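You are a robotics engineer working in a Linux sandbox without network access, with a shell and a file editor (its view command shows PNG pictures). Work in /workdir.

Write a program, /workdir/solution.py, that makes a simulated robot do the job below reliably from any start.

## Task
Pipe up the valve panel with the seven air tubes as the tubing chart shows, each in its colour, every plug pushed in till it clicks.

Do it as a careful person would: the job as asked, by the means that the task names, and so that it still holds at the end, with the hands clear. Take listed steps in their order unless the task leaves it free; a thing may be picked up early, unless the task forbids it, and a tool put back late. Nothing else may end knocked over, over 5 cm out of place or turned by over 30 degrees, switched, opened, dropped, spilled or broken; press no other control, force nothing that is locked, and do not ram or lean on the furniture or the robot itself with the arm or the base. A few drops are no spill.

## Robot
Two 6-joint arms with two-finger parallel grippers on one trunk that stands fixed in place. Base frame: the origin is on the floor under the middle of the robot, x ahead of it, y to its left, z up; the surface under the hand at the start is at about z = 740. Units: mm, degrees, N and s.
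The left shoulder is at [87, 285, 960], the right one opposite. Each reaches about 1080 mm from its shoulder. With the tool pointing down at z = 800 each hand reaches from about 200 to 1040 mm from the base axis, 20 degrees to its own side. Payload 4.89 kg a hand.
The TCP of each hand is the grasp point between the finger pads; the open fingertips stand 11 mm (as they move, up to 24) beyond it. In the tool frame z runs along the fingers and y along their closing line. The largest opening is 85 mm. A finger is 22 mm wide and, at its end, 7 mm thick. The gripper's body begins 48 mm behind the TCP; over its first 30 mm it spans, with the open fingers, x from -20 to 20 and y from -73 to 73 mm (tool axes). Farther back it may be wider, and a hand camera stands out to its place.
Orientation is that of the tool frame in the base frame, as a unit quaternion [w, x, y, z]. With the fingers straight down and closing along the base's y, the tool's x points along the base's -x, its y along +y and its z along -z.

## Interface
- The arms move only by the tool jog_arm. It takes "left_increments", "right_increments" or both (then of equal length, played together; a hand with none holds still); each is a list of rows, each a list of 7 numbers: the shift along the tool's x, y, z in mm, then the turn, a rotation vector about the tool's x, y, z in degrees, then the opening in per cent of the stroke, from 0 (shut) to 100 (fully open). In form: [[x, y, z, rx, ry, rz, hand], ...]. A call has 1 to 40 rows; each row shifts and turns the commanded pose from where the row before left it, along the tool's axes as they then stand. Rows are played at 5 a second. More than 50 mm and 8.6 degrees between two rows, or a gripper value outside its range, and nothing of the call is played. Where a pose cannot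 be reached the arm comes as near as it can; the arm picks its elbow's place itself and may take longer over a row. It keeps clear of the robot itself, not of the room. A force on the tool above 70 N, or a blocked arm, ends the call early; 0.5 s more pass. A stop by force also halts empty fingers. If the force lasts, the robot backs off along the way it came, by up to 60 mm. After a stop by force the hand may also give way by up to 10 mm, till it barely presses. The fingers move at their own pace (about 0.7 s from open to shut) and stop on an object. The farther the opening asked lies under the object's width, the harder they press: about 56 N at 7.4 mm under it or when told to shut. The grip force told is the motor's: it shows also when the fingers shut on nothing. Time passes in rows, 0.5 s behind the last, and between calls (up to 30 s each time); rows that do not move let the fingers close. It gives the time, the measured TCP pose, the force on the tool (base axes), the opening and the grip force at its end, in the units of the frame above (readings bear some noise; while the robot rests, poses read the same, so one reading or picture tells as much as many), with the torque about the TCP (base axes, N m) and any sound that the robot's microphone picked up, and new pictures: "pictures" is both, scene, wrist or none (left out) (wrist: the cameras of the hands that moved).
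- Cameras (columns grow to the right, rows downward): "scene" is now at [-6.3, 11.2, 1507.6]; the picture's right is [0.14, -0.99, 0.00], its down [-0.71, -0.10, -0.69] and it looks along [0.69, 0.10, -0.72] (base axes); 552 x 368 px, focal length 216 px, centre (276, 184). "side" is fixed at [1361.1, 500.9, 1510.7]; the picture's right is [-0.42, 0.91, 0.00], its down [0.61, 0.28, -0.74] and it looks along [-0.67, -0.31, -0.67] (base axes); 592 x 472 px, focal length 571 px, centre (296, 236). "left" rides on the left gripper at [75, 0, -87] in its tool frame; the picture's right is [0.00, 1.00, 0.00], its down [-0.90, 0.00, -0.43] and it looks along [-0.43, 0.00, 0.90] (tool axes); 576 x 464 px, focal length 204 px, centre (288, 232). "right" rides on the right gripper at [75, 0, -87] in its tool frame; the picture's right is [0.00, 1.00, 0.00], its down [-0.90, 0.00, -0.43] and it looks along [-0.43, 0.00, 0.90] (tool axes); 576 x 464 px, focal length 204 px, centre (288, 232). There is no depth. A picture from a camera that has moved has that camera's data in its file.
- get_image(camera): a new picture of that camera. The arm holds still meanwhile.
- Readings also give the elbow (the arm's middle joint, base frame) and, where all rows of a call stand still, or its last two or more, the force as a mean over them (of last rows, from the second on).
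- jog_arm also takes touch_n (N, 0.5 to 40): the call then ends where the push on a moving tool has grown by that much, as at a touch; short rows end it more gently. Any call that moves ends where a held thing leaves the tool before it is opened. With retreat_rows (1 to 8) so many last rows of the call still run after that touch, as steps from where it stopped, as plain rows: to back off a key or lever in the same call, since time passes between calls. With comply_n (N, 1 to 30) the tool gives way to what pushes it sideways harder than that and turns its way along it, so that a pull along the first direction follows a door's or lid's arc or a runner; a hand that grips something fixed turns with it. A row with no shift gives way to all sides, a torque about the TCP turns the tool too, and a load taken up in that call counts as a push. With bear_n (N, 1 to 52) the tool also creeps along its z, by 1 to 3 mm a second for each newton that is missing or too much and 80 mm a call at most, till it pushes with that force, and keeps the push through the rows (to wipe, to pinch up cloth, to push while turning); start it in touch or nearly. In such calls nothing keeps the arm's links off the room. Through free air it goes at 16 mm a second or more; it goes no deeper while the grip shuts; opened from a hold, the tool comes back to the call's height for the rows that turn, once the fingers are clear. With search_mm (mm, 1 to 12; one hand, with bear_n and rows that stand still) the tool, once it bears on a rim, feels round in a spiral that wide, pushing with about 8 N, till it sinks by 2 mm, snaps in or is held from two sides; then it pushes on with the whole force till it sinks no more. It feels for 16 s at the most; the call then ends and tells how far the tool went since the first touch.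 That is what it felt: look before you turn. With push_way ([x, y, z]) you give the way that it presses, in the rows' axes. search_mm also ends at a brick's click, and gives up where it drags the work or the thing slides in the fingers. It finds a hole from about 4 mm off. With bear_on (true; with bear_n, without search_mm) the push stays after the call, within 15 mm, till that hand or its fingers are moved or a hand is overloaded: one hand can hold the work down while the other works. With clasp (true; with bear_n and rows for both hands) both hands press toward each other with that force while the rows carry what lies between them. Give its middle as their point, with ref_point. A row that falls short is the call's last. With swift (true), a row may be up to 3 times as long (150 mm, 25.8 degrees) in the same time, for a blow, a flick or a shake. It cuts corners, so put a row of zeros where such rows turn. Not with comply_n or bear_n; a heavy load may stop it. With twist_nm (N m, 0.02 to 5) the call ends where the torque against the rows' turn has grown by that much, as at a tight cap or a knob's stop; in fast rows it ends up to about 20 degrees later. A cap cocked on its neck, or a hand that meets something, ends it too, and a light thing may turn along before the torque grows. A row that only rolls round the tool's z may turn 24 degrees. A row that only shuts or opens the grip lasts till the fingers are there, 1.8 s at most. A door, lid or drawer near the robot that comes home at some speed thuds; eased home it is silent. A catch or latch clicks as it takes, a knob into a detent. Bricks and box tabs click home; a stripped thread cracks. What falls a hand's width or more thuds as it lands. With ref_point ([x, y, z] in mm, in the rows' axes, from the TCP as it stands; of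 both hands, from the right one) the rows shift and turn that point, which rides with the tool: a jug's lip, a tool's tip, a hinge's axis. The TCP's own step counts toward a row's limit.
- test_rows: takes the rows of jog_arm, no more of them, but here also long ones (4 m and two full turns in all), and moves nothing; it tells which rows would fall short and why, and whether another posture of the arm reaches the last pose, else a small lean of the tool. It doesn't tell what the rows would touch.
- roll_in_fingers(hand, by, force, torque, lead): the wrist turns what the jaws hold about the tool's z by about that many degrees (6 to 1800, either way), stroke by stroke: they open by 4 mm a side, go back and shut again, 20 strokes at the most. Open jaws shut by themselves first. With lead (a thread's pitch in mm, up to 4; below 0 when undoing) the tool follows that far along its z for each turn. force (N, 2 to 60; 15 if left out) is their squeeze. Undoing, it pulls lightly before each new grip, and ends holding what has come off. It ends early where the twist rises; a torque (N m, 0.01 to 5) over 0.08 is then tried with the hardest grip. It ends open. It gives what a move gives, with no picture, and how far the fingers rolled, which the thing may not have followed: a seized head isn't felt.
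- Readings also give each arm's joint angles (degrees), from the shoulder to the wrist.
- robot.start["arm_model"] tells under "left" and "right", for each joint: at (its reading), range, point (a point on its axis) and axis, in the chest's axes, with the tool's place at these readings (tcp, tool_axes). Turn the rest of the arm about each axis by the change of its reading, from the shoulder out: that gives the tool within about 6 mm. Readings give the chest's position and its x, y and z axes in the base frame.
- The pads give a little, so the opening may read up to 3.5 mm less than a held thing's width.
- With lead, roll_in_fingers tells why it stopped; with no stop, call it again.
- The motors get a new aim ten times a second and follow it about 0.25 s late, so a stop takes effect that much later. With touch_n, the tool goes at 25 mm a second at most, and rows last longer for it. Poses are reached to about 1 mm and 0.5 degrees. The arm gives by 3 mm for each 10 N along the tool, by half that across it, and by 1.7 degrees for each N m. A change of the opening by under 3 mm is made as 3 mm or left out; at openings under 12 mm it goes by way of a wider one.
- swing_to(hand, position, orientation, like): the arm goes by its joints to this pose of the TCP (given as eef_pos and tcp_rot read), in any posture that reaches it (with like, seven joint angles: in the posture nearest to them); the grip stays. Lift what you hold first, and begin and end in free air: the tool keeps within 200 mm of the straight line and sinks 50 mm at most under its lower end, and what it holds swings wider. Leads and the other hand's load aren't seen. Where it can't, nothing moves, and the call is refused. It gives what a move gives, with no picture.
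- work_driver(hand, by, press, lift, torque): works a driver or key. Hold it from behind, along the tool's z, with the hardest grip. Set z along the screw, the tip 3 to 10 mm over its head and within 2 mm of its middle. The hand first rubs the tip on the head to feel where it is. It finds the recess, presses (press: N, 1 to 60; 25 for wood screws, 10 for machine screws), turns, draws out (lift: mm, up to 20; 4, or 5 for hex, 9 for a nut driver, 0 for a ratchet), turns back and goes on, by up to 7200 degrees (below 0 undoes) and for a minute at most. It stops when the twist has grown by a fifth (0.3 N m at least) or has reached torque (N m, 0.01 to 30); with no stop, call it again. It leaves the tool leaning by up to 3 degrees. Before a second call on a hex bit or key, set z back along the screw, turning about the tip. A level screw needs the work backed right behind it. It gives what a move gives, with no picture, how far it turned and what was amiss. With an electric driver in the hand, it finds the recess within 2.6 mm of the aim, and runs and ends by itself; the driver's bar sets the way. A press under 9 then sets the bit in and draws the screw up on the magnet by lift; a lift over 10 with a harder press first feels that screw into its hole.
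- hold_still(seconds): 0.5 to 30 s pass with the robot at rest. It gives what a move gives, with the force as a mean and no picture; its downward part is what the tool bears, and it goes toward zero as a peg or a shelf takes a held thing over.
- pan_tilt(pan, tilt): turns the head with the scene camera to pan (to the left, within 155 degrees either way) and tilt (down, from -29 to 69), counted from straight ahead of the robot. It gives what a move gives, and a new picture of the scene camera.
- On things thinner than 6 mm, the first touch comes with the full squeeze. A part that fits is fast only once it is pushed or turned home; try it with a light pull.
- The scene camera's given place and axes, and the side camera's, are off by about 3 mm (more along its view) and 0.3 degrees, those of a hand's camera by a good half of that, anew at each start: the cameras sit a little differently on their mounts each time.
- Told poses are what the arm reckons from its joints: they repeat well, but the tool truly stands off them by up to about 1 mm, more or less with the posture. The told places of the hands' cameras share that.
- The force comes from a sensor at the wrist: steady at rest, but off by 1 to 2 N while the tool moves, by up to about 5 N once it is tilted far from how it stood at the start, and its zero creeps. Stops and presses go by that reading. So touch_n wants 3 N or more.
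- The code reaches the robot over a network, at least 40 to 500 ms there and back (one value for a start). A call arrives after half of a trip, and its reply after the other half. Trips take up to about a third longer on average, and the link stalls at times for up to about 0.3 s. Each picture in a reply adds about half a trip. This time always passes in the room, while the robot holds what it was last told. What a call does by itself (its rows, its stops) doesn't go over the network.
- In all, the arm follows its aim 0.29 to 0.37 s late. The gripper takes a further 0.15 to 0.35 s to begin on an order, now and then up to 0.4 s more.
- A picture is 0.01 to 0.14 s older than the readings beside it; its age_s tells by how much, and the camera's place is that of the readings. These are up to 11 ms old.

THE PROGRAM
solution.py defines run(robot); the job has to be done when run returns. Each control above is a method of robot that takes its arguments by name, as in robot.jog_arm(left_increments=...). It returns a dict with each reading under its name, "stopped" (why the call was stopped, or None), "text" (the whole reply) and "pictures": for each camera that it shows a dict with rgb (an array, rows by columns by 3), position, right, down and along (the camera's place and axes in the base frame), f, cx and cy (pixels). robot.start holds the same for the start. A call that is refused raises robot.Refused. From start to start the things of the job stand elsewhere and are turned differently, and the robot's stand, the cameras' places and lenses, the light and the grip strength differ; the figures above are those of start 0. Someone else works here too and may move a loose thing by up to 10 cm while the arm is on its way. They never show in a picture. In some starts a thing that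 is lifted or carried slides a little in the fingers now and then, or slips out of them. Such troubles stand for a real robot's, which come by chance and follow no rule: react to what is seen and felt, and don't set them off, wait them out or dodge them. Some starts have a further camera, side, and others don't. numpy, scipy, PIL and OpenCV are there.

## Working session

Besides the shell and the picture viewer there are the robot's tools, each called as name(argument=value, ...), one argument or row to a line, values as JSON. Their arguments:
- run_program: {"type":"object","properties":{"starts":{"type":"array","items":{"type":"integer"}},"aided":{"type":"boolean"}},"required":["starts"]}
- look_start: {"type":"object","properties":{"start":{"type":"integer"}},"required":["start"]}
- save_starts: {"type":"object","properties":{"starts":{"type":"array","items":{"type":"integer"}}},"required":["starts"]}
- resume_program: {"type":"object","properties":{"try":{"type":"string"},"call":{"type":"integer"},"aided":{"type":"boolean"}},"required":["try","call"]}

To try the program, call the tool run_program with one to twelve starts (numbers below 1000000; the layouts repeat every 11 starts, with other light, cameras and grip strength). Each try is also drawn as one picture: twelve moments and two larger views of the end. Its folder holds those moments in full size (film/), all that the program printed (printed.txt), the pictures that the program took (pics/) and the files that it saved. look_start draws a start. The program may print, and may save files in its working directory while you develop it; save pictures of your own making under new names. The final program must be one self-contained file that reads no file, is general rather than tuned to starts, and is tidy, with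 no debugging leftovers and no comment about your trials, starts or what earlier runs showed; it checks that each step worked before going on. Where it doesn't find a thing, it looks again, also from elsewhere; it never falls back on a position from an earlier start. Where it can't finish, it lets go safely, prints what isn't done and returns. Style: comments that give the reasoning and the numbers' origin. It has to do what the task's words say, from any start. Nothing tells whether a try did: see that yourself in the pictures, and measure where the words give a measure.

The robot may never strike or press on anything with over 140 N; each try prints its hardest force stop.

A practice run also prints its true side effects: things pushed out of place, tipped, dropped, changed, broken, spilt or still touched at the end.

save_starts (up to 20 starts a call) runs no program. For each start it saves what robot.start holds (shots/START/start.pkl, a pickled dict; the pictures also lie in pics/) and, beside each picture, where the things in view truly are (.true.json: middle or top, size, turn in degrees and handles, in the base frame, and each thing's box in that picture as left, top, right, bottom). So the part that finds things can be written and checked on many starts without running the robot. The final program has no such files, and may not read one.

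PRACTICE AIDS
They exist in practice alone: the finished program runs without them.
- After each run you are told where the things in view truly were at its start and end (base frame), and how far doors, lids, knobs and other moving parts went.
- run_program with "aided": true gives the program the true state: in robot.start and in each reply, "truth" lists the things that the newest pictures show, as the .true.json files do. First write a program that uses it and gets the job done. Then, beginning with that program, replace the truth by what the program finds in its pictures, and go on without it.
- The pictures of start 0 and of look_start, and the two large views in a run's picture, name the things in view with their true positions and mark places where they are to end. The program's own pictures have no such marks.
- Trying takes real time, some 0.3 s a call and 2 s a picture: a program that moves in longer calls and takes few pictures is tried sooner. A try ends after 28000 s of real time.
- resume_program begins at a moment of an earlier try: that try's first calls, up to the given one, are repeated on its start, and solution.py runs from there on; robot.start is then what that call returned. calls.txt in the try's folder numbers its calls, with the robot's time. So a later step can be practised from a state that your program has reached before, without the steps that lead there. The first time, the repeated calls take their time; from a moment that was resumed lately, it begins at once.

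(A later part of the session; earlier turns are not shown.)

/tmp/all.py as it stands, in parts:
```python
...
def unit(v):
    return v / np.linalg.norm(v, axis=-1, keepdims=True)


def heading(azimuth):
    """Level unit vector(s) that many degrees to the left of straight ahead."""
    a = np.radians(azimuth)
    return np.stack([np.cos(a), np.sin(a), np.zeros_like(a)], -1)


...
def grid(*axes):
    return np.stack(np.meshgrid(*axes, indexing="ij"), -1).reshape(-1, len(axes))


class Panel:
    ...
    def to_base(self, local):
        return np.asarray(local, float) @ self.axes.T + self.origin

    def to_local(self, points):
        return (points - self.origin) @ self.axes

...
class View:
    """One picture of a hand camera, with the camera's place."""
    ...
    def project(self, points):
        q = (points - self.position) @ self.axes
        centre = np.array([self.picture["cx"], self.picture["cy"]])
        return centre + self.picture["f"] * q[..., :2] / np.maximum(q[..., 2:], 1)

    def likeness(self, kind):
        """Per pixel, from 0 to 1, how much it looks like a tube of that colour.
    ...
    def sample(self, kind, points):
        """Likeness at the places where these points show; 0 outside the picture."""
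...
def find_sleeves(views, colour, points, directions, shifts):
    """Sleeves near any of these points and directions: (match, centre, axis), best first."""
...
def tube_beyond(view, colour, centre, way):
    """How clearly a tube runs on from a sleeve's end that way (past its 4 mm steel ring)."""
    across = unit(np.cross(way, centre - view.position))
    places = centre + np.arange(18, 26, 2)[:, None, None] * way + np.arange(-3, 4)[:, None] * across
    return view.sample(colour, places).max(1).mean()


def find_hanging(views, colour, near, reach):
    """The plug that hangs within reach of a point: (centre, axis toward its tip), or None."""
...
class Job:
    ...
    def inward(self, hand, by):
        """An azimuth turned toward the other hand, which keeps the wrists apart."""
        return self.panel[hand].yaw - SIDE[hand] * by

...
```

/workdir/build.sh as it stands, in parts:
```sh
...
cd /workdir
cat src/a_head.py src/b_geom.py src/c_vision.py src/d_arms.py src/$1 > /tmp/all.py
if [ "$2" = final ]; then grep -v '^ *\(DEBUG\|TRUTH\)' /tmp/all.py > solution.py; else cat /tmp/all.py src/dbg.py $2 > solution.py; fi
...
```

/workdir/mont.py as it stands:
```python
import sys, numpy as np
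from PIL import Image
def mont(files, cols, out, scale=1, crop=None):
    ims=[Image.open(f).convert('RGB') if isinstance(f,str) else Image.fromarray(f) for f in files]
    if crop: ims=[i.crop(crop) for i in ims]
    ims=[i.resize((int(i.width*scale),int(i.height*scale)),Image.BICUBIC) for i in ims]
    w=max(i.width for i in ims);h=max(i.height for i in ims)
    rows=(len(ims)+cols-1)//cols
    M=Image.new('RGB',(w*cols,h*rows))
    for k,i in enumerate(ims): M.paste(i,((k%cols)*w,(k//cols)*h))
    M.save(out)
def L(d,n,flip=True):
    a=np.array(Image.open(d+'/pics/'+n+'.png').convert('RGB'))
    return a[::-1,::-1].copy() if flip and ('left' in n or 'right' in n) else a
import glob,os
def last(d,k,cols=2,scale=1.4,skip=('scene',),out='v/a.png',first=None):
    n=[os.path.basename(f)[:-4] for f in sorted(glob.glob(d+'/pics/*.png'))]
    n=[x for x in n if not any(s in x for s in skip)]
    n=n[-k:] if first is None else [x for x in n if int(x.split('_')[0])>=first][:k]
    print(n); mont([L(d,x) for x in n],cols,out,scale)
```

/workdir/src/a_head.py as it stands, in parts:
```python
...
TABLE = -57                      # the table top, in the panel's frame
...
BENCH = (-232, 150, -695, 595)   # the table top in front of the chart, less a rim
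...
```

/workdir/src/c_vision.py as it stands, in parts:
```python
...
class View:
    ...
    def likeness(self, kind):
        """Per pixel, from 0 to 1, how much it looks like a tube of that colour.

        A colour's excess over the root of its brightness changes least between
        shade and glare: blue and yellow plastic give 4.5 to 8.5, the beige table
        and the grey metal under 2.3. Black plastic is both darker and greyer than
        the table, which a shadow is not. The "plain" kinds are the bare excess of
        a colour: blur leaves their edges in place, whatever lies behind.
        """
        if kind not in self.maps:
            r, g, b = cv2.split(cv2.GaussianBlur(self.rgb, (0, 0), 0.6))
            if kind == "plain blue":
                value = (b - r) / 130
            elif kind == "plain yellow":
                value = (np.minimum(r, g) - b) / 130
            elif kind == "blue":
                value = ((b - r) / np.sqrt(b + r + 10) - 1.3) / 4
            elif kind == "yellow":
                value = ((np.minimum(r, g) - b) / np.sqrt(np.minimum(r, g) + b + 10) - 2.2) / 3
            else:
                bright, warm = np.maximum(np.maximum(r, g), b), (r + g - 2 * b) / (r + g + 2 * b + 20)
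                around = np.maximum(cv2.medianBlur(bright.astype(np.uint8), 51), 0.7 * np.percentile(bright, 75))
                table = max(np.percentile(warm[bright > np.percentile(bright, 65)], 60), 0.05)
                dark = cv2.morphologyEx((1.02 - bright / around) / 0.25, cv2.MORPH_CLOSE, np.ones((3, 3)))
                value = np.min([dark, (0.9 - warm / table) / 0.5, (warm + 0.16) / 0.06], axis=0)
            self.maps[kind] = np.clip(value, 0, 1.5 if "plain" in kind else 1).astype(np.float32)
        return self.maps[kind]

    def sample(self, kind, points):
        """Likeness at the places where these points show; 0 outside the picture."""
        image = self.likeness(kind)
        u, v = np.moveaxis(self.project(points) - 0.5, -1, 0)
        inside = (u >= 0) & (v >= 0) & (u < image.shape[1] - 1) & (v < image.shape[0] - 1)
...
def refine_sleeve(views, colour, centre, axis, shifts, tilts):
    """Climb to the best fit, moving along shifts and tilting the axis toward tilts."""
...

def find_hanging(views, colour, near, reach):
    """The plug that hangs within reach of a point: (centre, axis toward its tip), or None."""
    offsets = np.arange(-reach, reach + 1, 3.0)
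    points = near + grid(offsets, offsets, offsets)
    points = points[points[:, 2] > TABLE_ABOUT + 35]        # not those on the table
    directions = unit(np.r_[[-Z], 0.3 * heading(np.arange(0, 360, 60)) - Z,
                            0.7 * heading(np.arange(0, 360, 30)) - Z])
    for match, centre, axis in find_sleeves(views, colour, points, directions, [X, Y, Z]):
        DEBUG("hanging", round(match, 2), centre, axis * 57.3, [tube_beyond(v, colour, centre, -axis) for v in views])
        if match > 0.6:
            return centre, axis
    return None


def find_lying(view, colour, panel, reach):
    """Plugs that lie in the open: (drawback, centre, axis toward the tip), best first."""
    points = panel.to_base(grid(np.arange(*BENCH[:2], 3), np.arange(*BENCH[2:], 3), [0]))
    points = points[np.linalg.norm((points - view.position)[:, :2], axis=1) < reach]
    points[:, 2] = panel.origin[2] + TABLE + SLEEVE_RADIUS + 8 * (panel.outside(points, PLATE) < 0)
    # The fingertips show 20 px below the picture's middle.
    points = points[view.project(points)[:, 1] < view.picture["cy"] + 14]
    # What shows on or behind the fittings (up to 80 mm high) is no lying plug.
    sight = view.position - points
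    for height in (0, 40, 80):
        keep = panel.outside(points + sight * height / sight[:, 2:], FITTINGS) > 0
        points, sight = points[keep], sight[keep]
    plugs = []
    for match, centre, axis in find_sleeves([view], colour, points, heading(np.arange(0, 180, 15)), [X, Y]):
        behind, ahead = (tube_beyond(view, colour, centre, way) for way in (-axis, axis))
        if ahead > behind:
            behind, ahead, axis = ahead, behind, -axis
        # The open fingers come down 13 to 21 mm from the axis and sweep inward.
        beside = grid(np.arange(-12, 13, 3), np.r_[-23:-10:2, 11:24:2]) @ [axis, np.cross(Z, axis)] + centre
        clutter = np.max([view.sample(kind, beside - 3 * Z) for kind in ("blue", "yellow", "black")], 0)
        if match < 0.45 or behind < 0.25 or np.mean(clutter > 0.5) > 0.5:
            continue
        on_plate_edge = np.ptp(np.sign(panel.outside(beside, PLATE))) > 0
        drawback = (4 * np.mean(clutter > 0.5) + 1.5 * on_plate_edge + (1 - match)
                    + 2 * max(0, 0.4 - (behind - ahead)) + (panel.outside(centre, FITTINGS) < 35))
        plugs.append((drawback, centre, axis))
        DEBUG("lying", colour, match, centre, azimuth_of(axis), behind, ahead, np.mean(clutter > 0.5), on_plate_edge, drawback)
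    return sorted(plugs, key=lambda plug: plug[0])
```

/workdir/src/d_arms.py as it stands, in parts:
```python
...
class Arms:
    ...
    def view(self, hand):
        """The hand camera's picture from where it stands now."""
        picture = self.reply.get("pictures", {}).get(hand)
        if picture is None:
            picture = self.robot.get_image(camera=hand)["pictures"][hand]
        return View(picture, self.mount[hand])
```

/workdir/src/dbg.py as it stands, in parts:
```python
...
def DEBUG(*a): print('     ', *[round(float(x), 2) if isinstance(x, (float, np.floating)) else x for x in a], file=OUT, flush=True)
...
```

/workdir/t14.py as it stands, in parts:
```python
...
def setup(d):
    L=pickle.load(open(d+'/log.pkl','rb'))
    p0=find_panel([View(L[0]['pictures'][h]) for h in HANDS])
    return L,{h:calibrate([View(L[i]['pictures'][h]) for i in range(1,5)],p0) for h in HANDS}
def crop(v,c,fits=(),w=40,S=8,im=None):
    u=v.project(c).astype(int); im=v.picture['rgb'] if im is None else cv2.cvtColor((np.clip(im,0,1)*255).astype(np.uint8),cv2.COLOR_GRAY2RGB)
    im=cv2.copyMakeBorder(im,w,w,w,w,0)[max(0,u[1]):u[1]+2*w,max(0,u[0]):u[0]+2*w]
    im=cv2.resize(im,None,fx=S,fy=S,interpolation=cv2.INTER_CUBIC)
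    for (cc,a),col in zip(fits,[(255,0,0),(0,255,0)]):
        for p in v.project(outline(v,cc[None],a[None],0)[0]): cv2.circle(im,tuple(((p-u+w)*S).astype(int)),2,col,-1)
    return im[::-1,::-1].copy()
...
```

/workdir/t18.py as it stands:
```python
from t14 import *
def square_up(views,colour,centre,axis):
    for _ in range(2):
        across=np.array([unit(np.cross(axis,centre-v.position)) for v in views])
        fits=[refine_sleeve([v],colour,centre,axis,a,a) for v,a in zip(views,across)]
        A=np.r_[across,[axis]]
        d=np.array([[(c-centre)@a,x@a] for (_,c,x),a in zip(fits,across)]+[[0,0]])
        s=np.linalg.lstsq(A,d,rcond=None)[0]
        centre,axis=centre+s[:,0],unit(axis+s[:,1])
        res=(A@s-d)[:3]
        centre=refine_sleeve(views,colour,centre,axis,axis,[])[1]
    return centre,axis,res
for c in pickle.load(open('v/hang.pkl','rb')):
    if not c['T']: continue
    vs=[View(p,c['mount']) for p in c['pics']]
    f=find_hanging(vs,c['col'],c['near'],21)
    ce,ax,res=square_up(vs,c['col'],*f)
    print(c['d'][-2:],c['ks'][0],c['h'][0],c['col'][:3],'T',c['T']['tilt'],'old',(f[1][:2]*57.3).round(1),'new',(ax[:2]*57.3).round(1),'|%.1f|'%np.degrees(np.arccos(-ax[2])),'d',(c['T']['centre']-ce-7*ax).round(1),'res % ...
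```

View /workdir/v/a.png

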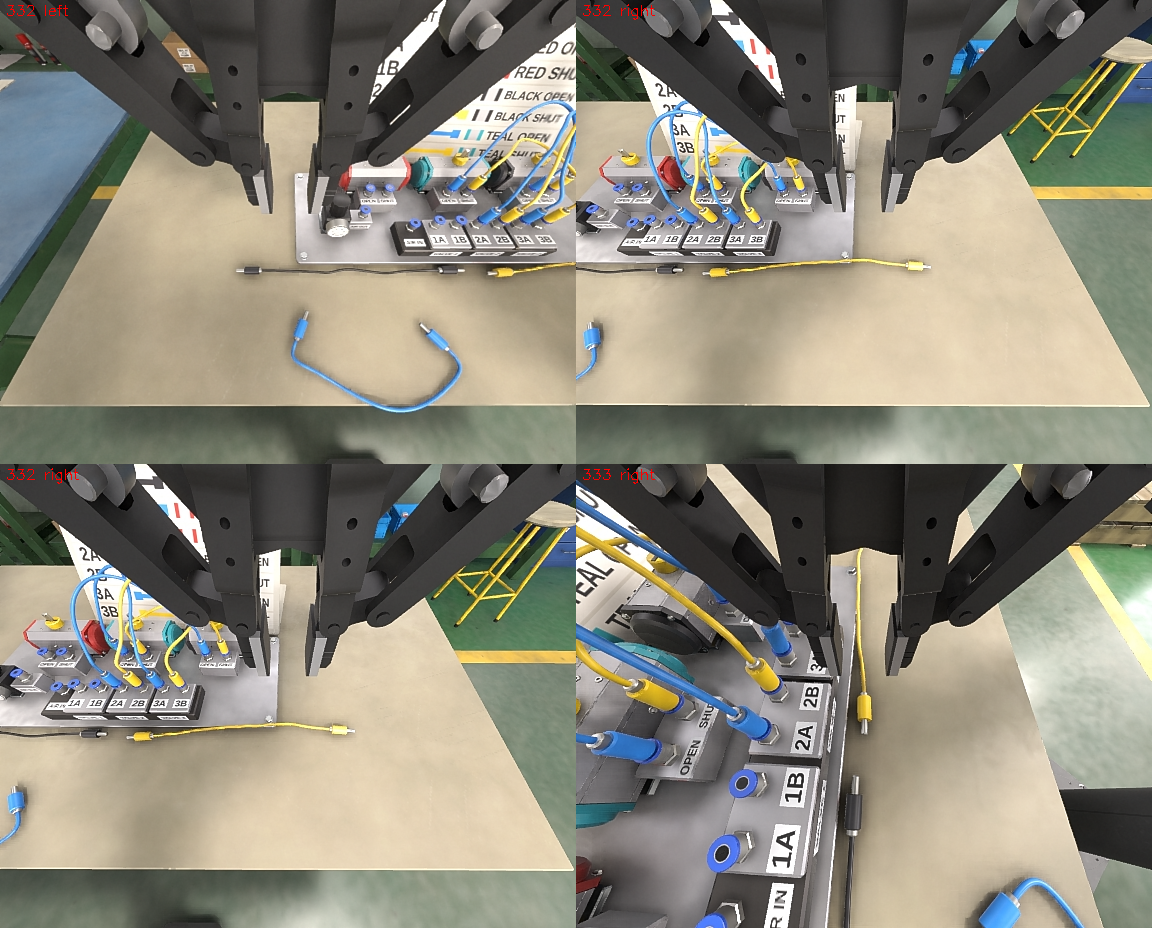

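```bash
cd /workdir && cat tp.py | head -20; cat > t19.py <<'EOF'
from t14 import *
L,C=setup('runs/012_start1'); panel,mount=C['right']
v=View(L[332]['pictures']['right'],mount)
points = panel.to_base(grid(np.arange(*BENCH[:2], 3), np.arange(*BENCH[2:], 3), [0]))
points[:,2]=panel.origin[2]+TABLE+6.5
points=points[(points[:,1]<-400)&(points[:,1]>-480)&(points[:,0]<720)]
print(v.sample('yellow',points).max())
for m,c,a in find_sleeves([v],'yellow',points,heading(np.arange(0,180,15)),[X,Y]):
    beside = grid(np.arange(-12, 13, 3), np.r_[-23:-10:2, 11:24:2]) @ [a, np.cross(Z, a)] + c
    print(m,c,panel.to_local(c),[tube_beyond(v,'yellow',c,w) for w in (a,-a)],[np.mean(v.sample(k,beside-3*Z)>.5) for k in ('blue','yellow','black')])
    cv2.imwrite('v/a.png',np.hstack([crop(v,c,[(c,a)],S=6),crop(v,c,[(c,a)],S=6,im=v.likeness('yellow')),crop(v,c,[(c,a)],S=6,im=v.likeness('black'))])[:,:,::-1])
EOF
python t19.py
```

```text
import sys
exec(''.join(open('src/'+f).read() for f in ('a_head.py','b_geom.py','c_vision.py')))
from dev import loadcam
import pickle, time, json, glob
np.set_printoptions(precision=2,suppress=True,linewidth=170)
def DEBUG(*a): print('   ',*a)
1.0
```

```bash
cd /workdir && cat >> t19.py <<'EOF'
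c=points[v.sample('yellow',points)>.9].mean(0); print(c, v.project(c))
cross = 3.5 * np.array([v.axes[:, 0], v.axes[:, 1], -v.axes[:, 0], -v.axes[:, 1]])
print(np.sort(v.sample('yellow', points[:, None] + cross).min(-1))[-10:])
T=[t for t in L[332].get('truth',[]) if 'yellow tube plug' in t['name']]; print(T)
c=points[v.sample('yellow', points[:, None] + cross).min(-1).argmax()]
cv2.imwrite('v/a.png',np.hstack([crop(v,c,[],w=25,S=10),crop(v,c,[],w=25,S=10,im=v.likeness('yellow'))])[:,:,::-1])
EOF
python t19.py
```

```text
1.0
[ 685.17 -431.67  746.77] [235.65 200.88]
[0.13 0.13 0.14 0.15 0.18 0.19 0.2  0.21 0.27 0.27]
[{'name': 'yellow tube plug', 'centre': [808.0, -232.0, 800.0], 'size': [13.0, 13.0, 38.0], 'yaw': 83.0, 'tilt': 1, 'foot_top_z': [781.0, 819.0]}, {'name': 'yellow tube plug', 'centre': [738.0, -105.0, 802.0], 'size': [13.0, 13.0, 38.0], 'yaw': 116.0, 'tilt': 0, 'foot_top_z': [783.0, 821.0]}, {'name': 'yellow tube plug', 'centre': [808.0, -87.0, 800.0], 'size': [13.0, 13.0, 38.0], 'yaw': -121.0, 'tilt': 0, 'foot_top_z': [781.0, 819.0]}, {'name': 'yellow tube plug', 'centre': [738.0, -173.0, 802.0], 'size': [13.0, 13.0, 38.0], 'yaw': -143.0, 'tilt': 0, 'foot_top_z': [783.0, 821.0]}]
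```

View /workdir/v/a.png

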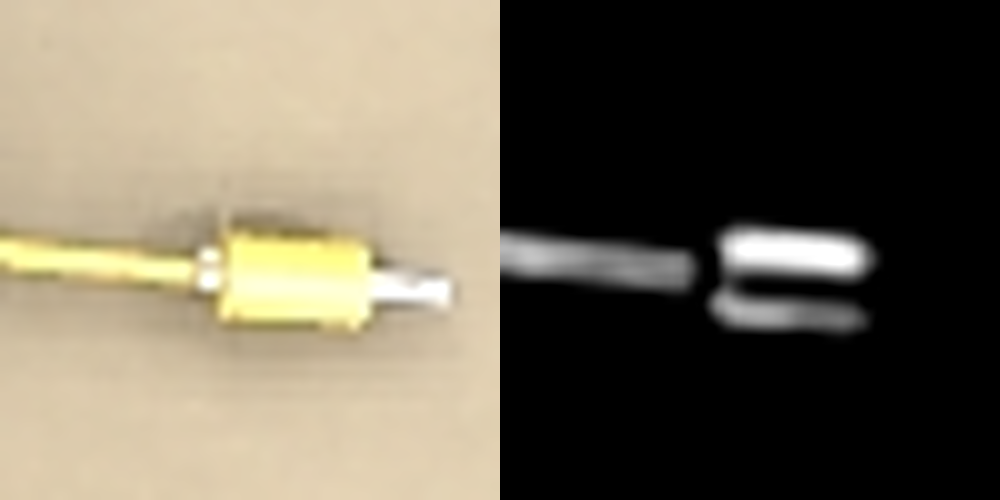

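```bash
cd /workdir && cat t9.py; python t18.py > v/before.txt; python - <<'EOF'
import re
s=open('src/c_vision.py').read()
s=s.replace('''                value = np.min([dark, (0.9 - warm / table) / 0.5, (warm + 0.16) / 0.06], axis=0)
''','''                value = np.min([dark, (0.9 - warm / table) / 0.5, (warm + 0.16) / 0.06], axis=0)
            if "black" not in kind:
                # Glare drives a colour's own channels to their limit and bleaches a
                # stripe along the sleeve, which is filled in from both its sides.
                own = b if "blue" in kind else np.minimum(r, g)
                value = np.where(own > 0.94 * np.percentile(own, 99.9),
                                 cv2.morphologyEx(value, cv2.MORPH_CLOSE, np.ones((7, 7))), value)
''')
open('src/c_vision.py','w').write(s)
EOF
python t18.py > v/after.txt; python t19.py | head -3; paste -d'\n' v/before.txt v/after.txt | grep "^t6\|^t9\|bla" | cut -c1-150
```

```text
from tp import *
import tp
from mont import mont
tp.DEBUG=lambda *a:None
ims=[]
for d in sorted(glob.glob('runs/010_*')):
    L=pickle.load(open(d+'/log.pkl','rb'))
    p0=find_panel([View(L[0]['pictures'][h]) for h in HANDS])
    T=[t for o in L for t in o.get('truth',[]) if 'plug' in t['name']]
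    row=[]
    for h in HANDS:
        panel,mount=calibrate([View(L[i]['pictures'][h]) for i in range(1,5)],p0)
        for k in (5,6):
            v=View(L[k]['pictures'][h],mount); im=v.picture['rgb'].copy(); t0=time.time(); out=[]
            for col in ('blue','yellow','black'):
                for dr,c,a in find_lying(v,col,panel,420 if k==5 else 220):
                    u,w=v.project(np.array([c,c+30*a])); cv2.line(im,tuple(u.astype(int)),tuple(w.astype(int)),(255,0,0),1); cv2.putText(im,'%.1f'%dr,(int(u[0])-8,int(u[1])-9),0,.4,(255,0,255))
                    e=min([np.array(t['centre'])-c-7*a for t in T if t['name'].startswith(col)],key=np.linalg.norm)
                    out.append('%s%.0f'%(col[:3],np.linalg.norm(e[:2])))
            print(d,h,k,'%.1fs'%(time.time()-t0),' '.join(out))
            if k==5: row.append(im[:300])
    ims+=row
mont(ims[:8],2,'v/a.png',1.4);mont(ims[8:],2,'v/b.png',1.4)
1.0
0.6475789528449792 [ 680.11 -428.82  746.84] [ -57.7  -425.18  -50.5 ] [np.float64(0.5109081046476762), np.float64(0.0)] [np.float64(0.0), np.float64(0.0), np.float64(0.0)]
[ 685.06 -431.63  746.84] [235.7  200.83]
t2 401 r bla T 2 old [-4.4  8.3] new [-3.7  2.9] |4.7| d [ 0.9 -0.9 -2.5] res 0.59 1.6
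t2 401 r bla T 2 old [-4.4  8.3] new [-3.7  2.9] |4.7| d [ 0.9 -0.9 -2.5] res 0.59 1.6
t2 412 l bla T 10 old [ -2.4 -30.5] new [11.9 -8.7] |14.9| d [-2.3  0.1 -3. ] res -0.14 -2.0
t2 412 l bla T 10 old [ -2.4 -30.5] new [11.9 -8.7] |14.9| d [-2.3  0.1 -3. ] res -0.14 -2.0
t6 16 l yel T 2 old [ 1.  -1.8] new [16.6 -4.3] |17.4| d [-0.6 -8.1 -9.1] res 0.07 25.7
t6 16 l yel T 2 old [ 1.6 -1.2] new [16.7 -6.1] |18.1| d [-0.5 -8.1 -9.9] res 0.06 26.1
t6 20 l yel T 2 old [ -1.4 -10.4] new [-1.9 -2.5] |3.2| d [-0.8  0.2 -0.2] res -0.19 0.5
t6 20 l yel T 2 old [ -1.1 -10.1] new [-2.4 -1.6] |2.9| d [-0.7  0.2 -0.3] res -0.15 0.5
t6 31 r yel T 12 old [ 0.  15.9] new [-0.9 12.2] |12.3| d [-0.3  2.2 -3.6] res -0.14 0.0
t6 31 r yel T 12 old [ 0.  15.9] new [-0.9 12.2] |12.3| d [-0.3  2.2 -3.6] res -0.14 0.0
t6 69 r yel T 13 old [-6.4 15.5] new [-6.  10.8] |12.5| d [-0.2  1.2 -3.8] res 0.35 -2.1
t6 69 r yel T 13 old [-6.  15.4] new [-6.2 10.8] |12.5| d [-0.2  1.2 -3.8] res 0.46 -1.8
t9 12 l yel T 3 old [  0.5 -10.1] new [-1.6 -0.5] |1.7| d [0.5 0.4 0.9] res 0.19 -0.3
t9 12 l yel T 3 old [  0.5 -10.1] new [-1.6 -0.5] |1.7| d [0.5 0.4 0.9] res 0.19 -0.3
t9 23 r yel T 10 old [ 0.8 14.4] new [-0.2 10.7] |10.8| d [ 0.8  0.1 -2.1] res 0.00 -0.6
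t9 23 r yel T 10 old [ 0.8 14.4] new [-0.8  9.3] |9.4| d [ 0.9  0.2 -2.5] res 0.04 -1.3
t9 120 l yel T 14 old [ -7.4 -15.9] new [ -9.1 -13. ] |16.1| d [1.6 1.3 0.6] res 0.26 -1.7
t9 120 l yel T 14 old [ -7.4 -15.9] new [ -9.1 -13. ] |16.1| d [1.6 1.3 0.6] res 0.26 -1.7
t9 154 r blu T 1 old [-0.5  7.6] new [-1.3  0.6] |1.4| d [ 0.4  0.4 -1.6] res -0.04 0.1
t9 154 r blu T 1 old [-0.5  7.7] new [-1.3  0.7] |1.5| d [ 0.4  0.4 -1.6] res -0.04 -0.1
t9 165 l blu T 8 old [ -0.9 -15.9] new [ -1.3 -12.5] |12.6| d [0.6 1.6 0.5] res -0.11 -0.0
t9 165 l blu T 8 old [ -0.9 -15.9] new [ -1.3 -12.5] |12.6| d [0.6 1.6 0.5] res -0.11 -0.0
```

```bash
cd /workdir && cat > t20.py <<'EOF'
from t14 import *
exec(open('t18.py').read().split('for c in pickle')[0])
ims=[]
for c in pickle.load(open('v/hang.pkl','rb')):
    if (c['d'][-1],c['ks'][0]) not in [('6',16),('6',31),('2',401),('2',412)]: continue
    vs=[View(p,c['mount']) for p in c['pics']]
    f=find_hanging(vs,c['col'],c['near'],21)
    ce,ax,res=square_up(vs,c['col'],*f)
    for v in vs: ims+=[crop(v,ce,[(ce,ax)],w=26,S=5)]
    for v in vs: ims+=[crop(v,ce,[(ce,ax)],w=26,S=5,im=v.likeness('plain '+c['col']))]
mont(ims,6,'v/a.png')
EOF
python t20.py
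```

```text
(no output)
```

View /workdir/v/a.png

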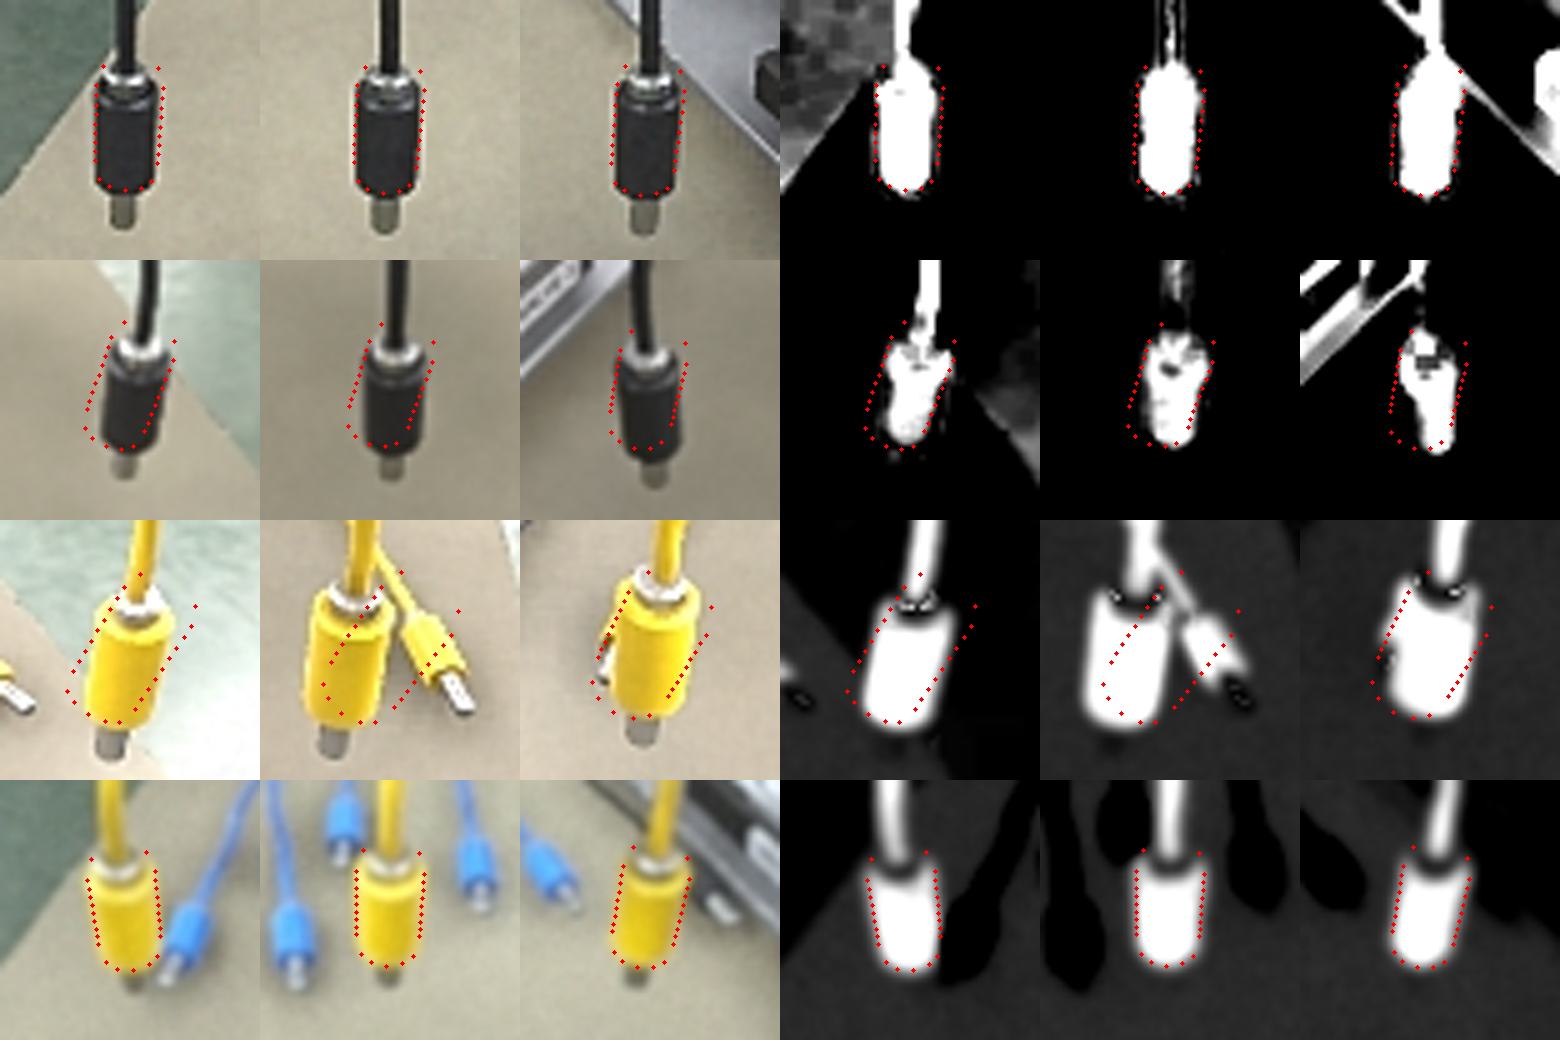

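```bash
cd /workdir && python - <<'EOF'
s=open('src/c_vision.py').read()
s=s.replace('''            else:
                bright, warm = np.maximum(np.maximum(r, g), b), (r + g - 2 * b) / (r + g + 2 * b + 20)
''','''            elif kind == "plain black":
                value = 1.3 - 1.3 * g / np.percentile(g, 85)
            else:
                bright, warm = np.maximum(np.maximum(r, g), b), (r + g - 2 * b) / (r + g + 2 * b + 20)
''')
s=s.replace('''def find_hanging(views''','''def square_up(views, colour, centre, axis):
    """Refine a sleeve by what each view tells best: its shift and tilt across the sight.

    The tilt toward a camera shows only in the sleeve's ends, which are chamfered
    and mislead. Returns (centre, axis, degrees by which the views disagree).
    """
    for _ in range(2):
        across = [unit(np.cross(axis, centre - view.position)) for view in views]
        fits = [refine_sleeve([view], colour, centre, axis, a, a) for view, a in zip(views, across)]
        ways = np.array(across + [axis])
        seen = np.array([((c - centre) @ a, x @ a) for (_, c, x), a in zip(fits, across)] + [(0, 0)])
        change = np.linalg.lstsq(ways, seen, rcond=None)[0]
        centre, axis = centre + change[:, 0], unit(axis + change[:, 1])
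        centre = refine_sleeve(views, colour, centre, axis, axis, [])[1]
    return centre, axis, np.degrees(np.abs(ways @ change - seen)[:, 1].max())


def find_hanging(views''')
s=s.replace('''        DEBUG("hanging", round(match, 2), centre, axis * 57.3, [tube_beyond(v, colour, centre, -axis) for v in views])
        if match > 0.6:
            return centre, axis
    return None
''','''        if match > 0.55:
            centre, axis, discord = square_up(views, colour, centre, axis)
            DEBUG("hanging", round(match, 2), centre, axis * 57.3, "discord", discord)
            return centre, axis, discord
    return None
''')
s=s.replace('''"""The plug that hangs within reach of a point: (centre, axis toward its tip), or None."""''','''"""The plug that hangs within reach of a point, as square_up gives it, or None."""''')
s=s.replace('''        # The open fingers come down 13 to 21 mm from the axis and sweep inward.
        beside = grid(np.arange(-12, 13, 3), np.r_[-23:-10:2, 11:24:2])''','''        # The open fingers come down 10 to 18 mm from the axis and sweep inward.
        beside = grid(np.arange(-12, 13, 3), np.r_[-19:-10:2, 11:20:2])''')
open('src/c_vision.py','w').write(s)
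EOF
cat > t18.py <<'EOF'
from t14 import *
for c in pickle.load(open('v/hang.pkl','rb')):
    if not c['T'] or (len(sys.argv)>1 and c['col']!=sys.argv[1]): continue
    vs=[View(p,c['mount']) for p in c['pics']]
    ce,ax,res=find_hanging(vs,c['col'],c['near'],21)
    print(c['d'][-2:],c['ks'][0],c['h'][0],c['col'][:3],'T',c['T']['tilt'],'new',(ax[:2]*57.3).round(1),'|%.1f|'%np.degrees(np.arccos(-ax[2])),'d',(c['T']['centre']-ce-7*ax).round(1),'res %.1f'%res)
EOF
python t18.py black; python t9.py
```

```text
t2 401 r bla T 2 new [-1.9  1.8] |2.6| d [ 1.   0.  -0.9] res 0.0
t2 412 l bla T 10 new [ 0.8 -9.8] |9.9| d [ 0.1 -0.5 -0.7] res 0.1
runs/010_start0 left 5 0.3s blu1 blu155 blu1 blu2 blu101 blu150 blu152 blu41 blu4 blu20 yel47 yel5 yel72 yel55 yel92 bla2 bla44 bla32 bla148
runs/010_start0 left 6 0.1s blu2 blu1 bla1 bla46
runs/010_start0 right 5 0.2s blu155 yel132 yel1 yel67 yel132 yel77 yel76 yel2 yel93 yel2 yel32 yel24 yel2 bla52
runs/010_start0 right 6 0.0s yel1
runs/010_start10 left 5 0.3s blu62 blu38 blu2 blu2 blu1 blu2 yel2 yel52 yel3 yel60 bla1 bla2 bla26 bla147 bla147 bla154 bla56 bla65 bla149
runs/010_start10 left 6 0.1s blu1 blu62 bla1
runs/010_start10 right 5 0.3s blu38 blu2 blu3 yel2 yel60 yel49 yel2 yel2 yel1 yel84 bla3 bla148
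runs/010_start10 right 6 0.0s yel2
runs/010_start2 left 5 0.3s blu1 blu1 blu112 blu1 blu2 blu1 yel82 yel1 yel3 bla55 bla3 bla164 bla164 bla2 bla81
runs/010_start2 left 6 0.1s blu1 blu0 bla2
runs/010_start2 right 5 0.3s blu1 yel84 yel1 yel63 yel1 yel1 yel1 bla13 bla88 bla2 bla115 bla174
runs/010_start2 right 6 0.0s yel1
runs/010_start3 left 5 0.2s blu62 blu1 blu2 blu1 blu59 blu2 yel2 yel86 yel29 yel46 yel2 bla2 bla2 bla171 bla69
runs/010_start3 left 6 0.1s blu1 blu62 bla2
runs/010_start3 right 5 0.3s blu2 blu3 blu62 yel1 yel0 yel3 yel86 yel51 yel28 yel2 yel81 yel86 bla3 bla718 bla73
runs/010_start3 right 6 0.0s yel1
runs/010_start5 left 5 0.3s blu45 blu114 blu2 blu1 blu1 blu1 blu101 yel65 yel3 yel3 bla1 bla97 bla72 bla129 bla165 bla55 bla36
runs/010_start5 left 6 0.1s blu1 blu1 blu42 blu96 blu69 bla0 bla30
runs/010_start5 right 5 0.2s blu2 blu2 yel1 yel1 yel65 yel2 yel1 yel131 yel65 yel32 yel64 yel24 yel101 yel133 yel81 bla22 bla3 bla66
runs/010_start5 right 6 0.0s yel1
runs/010_start6 left 5 0.2s blu95 blu1 blu68 blu0 blu1 blu0 yel1 yel1 bla1 bla123
runs/010_start6 left 6 0.1s blu1 blu0 blu95 bla0
runs/010_start6 right 5 0.2s blu72 blu3 blu18 yel93 yel2 yel2 yel58 yel3 yel97 yel34 yel98 yel3 yel85 bla50 bla32
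runs/010_start6 right 6 0.0s yel2 yel58
runs/010_start7 left 5 0.2s blu41 blu1 blu55 blu1 blu1 blu1 yel2 yel2 yel54 bla0 bla100 bla24
runs/010_start7 left 6 0.1s blu0 blu1 blu42 bla0
runs/010_start7 right 5 0.3s blu56 blu1 blu1 yel67 yel61 yel1 yel1 yel1 yel1 bla659 bla3 bla28
runs/010_start7 right 6 0.1s yel1 yel1 yel61
runs/010_start9 left 5 0.3s blu1 blu2 blu1 blu2 blu2 blu1 blu87 yel118 yel4 yel4 bla3 bla76 bla101
runs/010_start9 left 6 0.1s blu1 bla1
runs/010_start9 right 5 0.2s blu1 blu1 yel70 yel0 yel1 yel115 yel1 yel95 yel108 yel1 bla753
runs/010_start9 right 6 0.0s yel2 yel1
```

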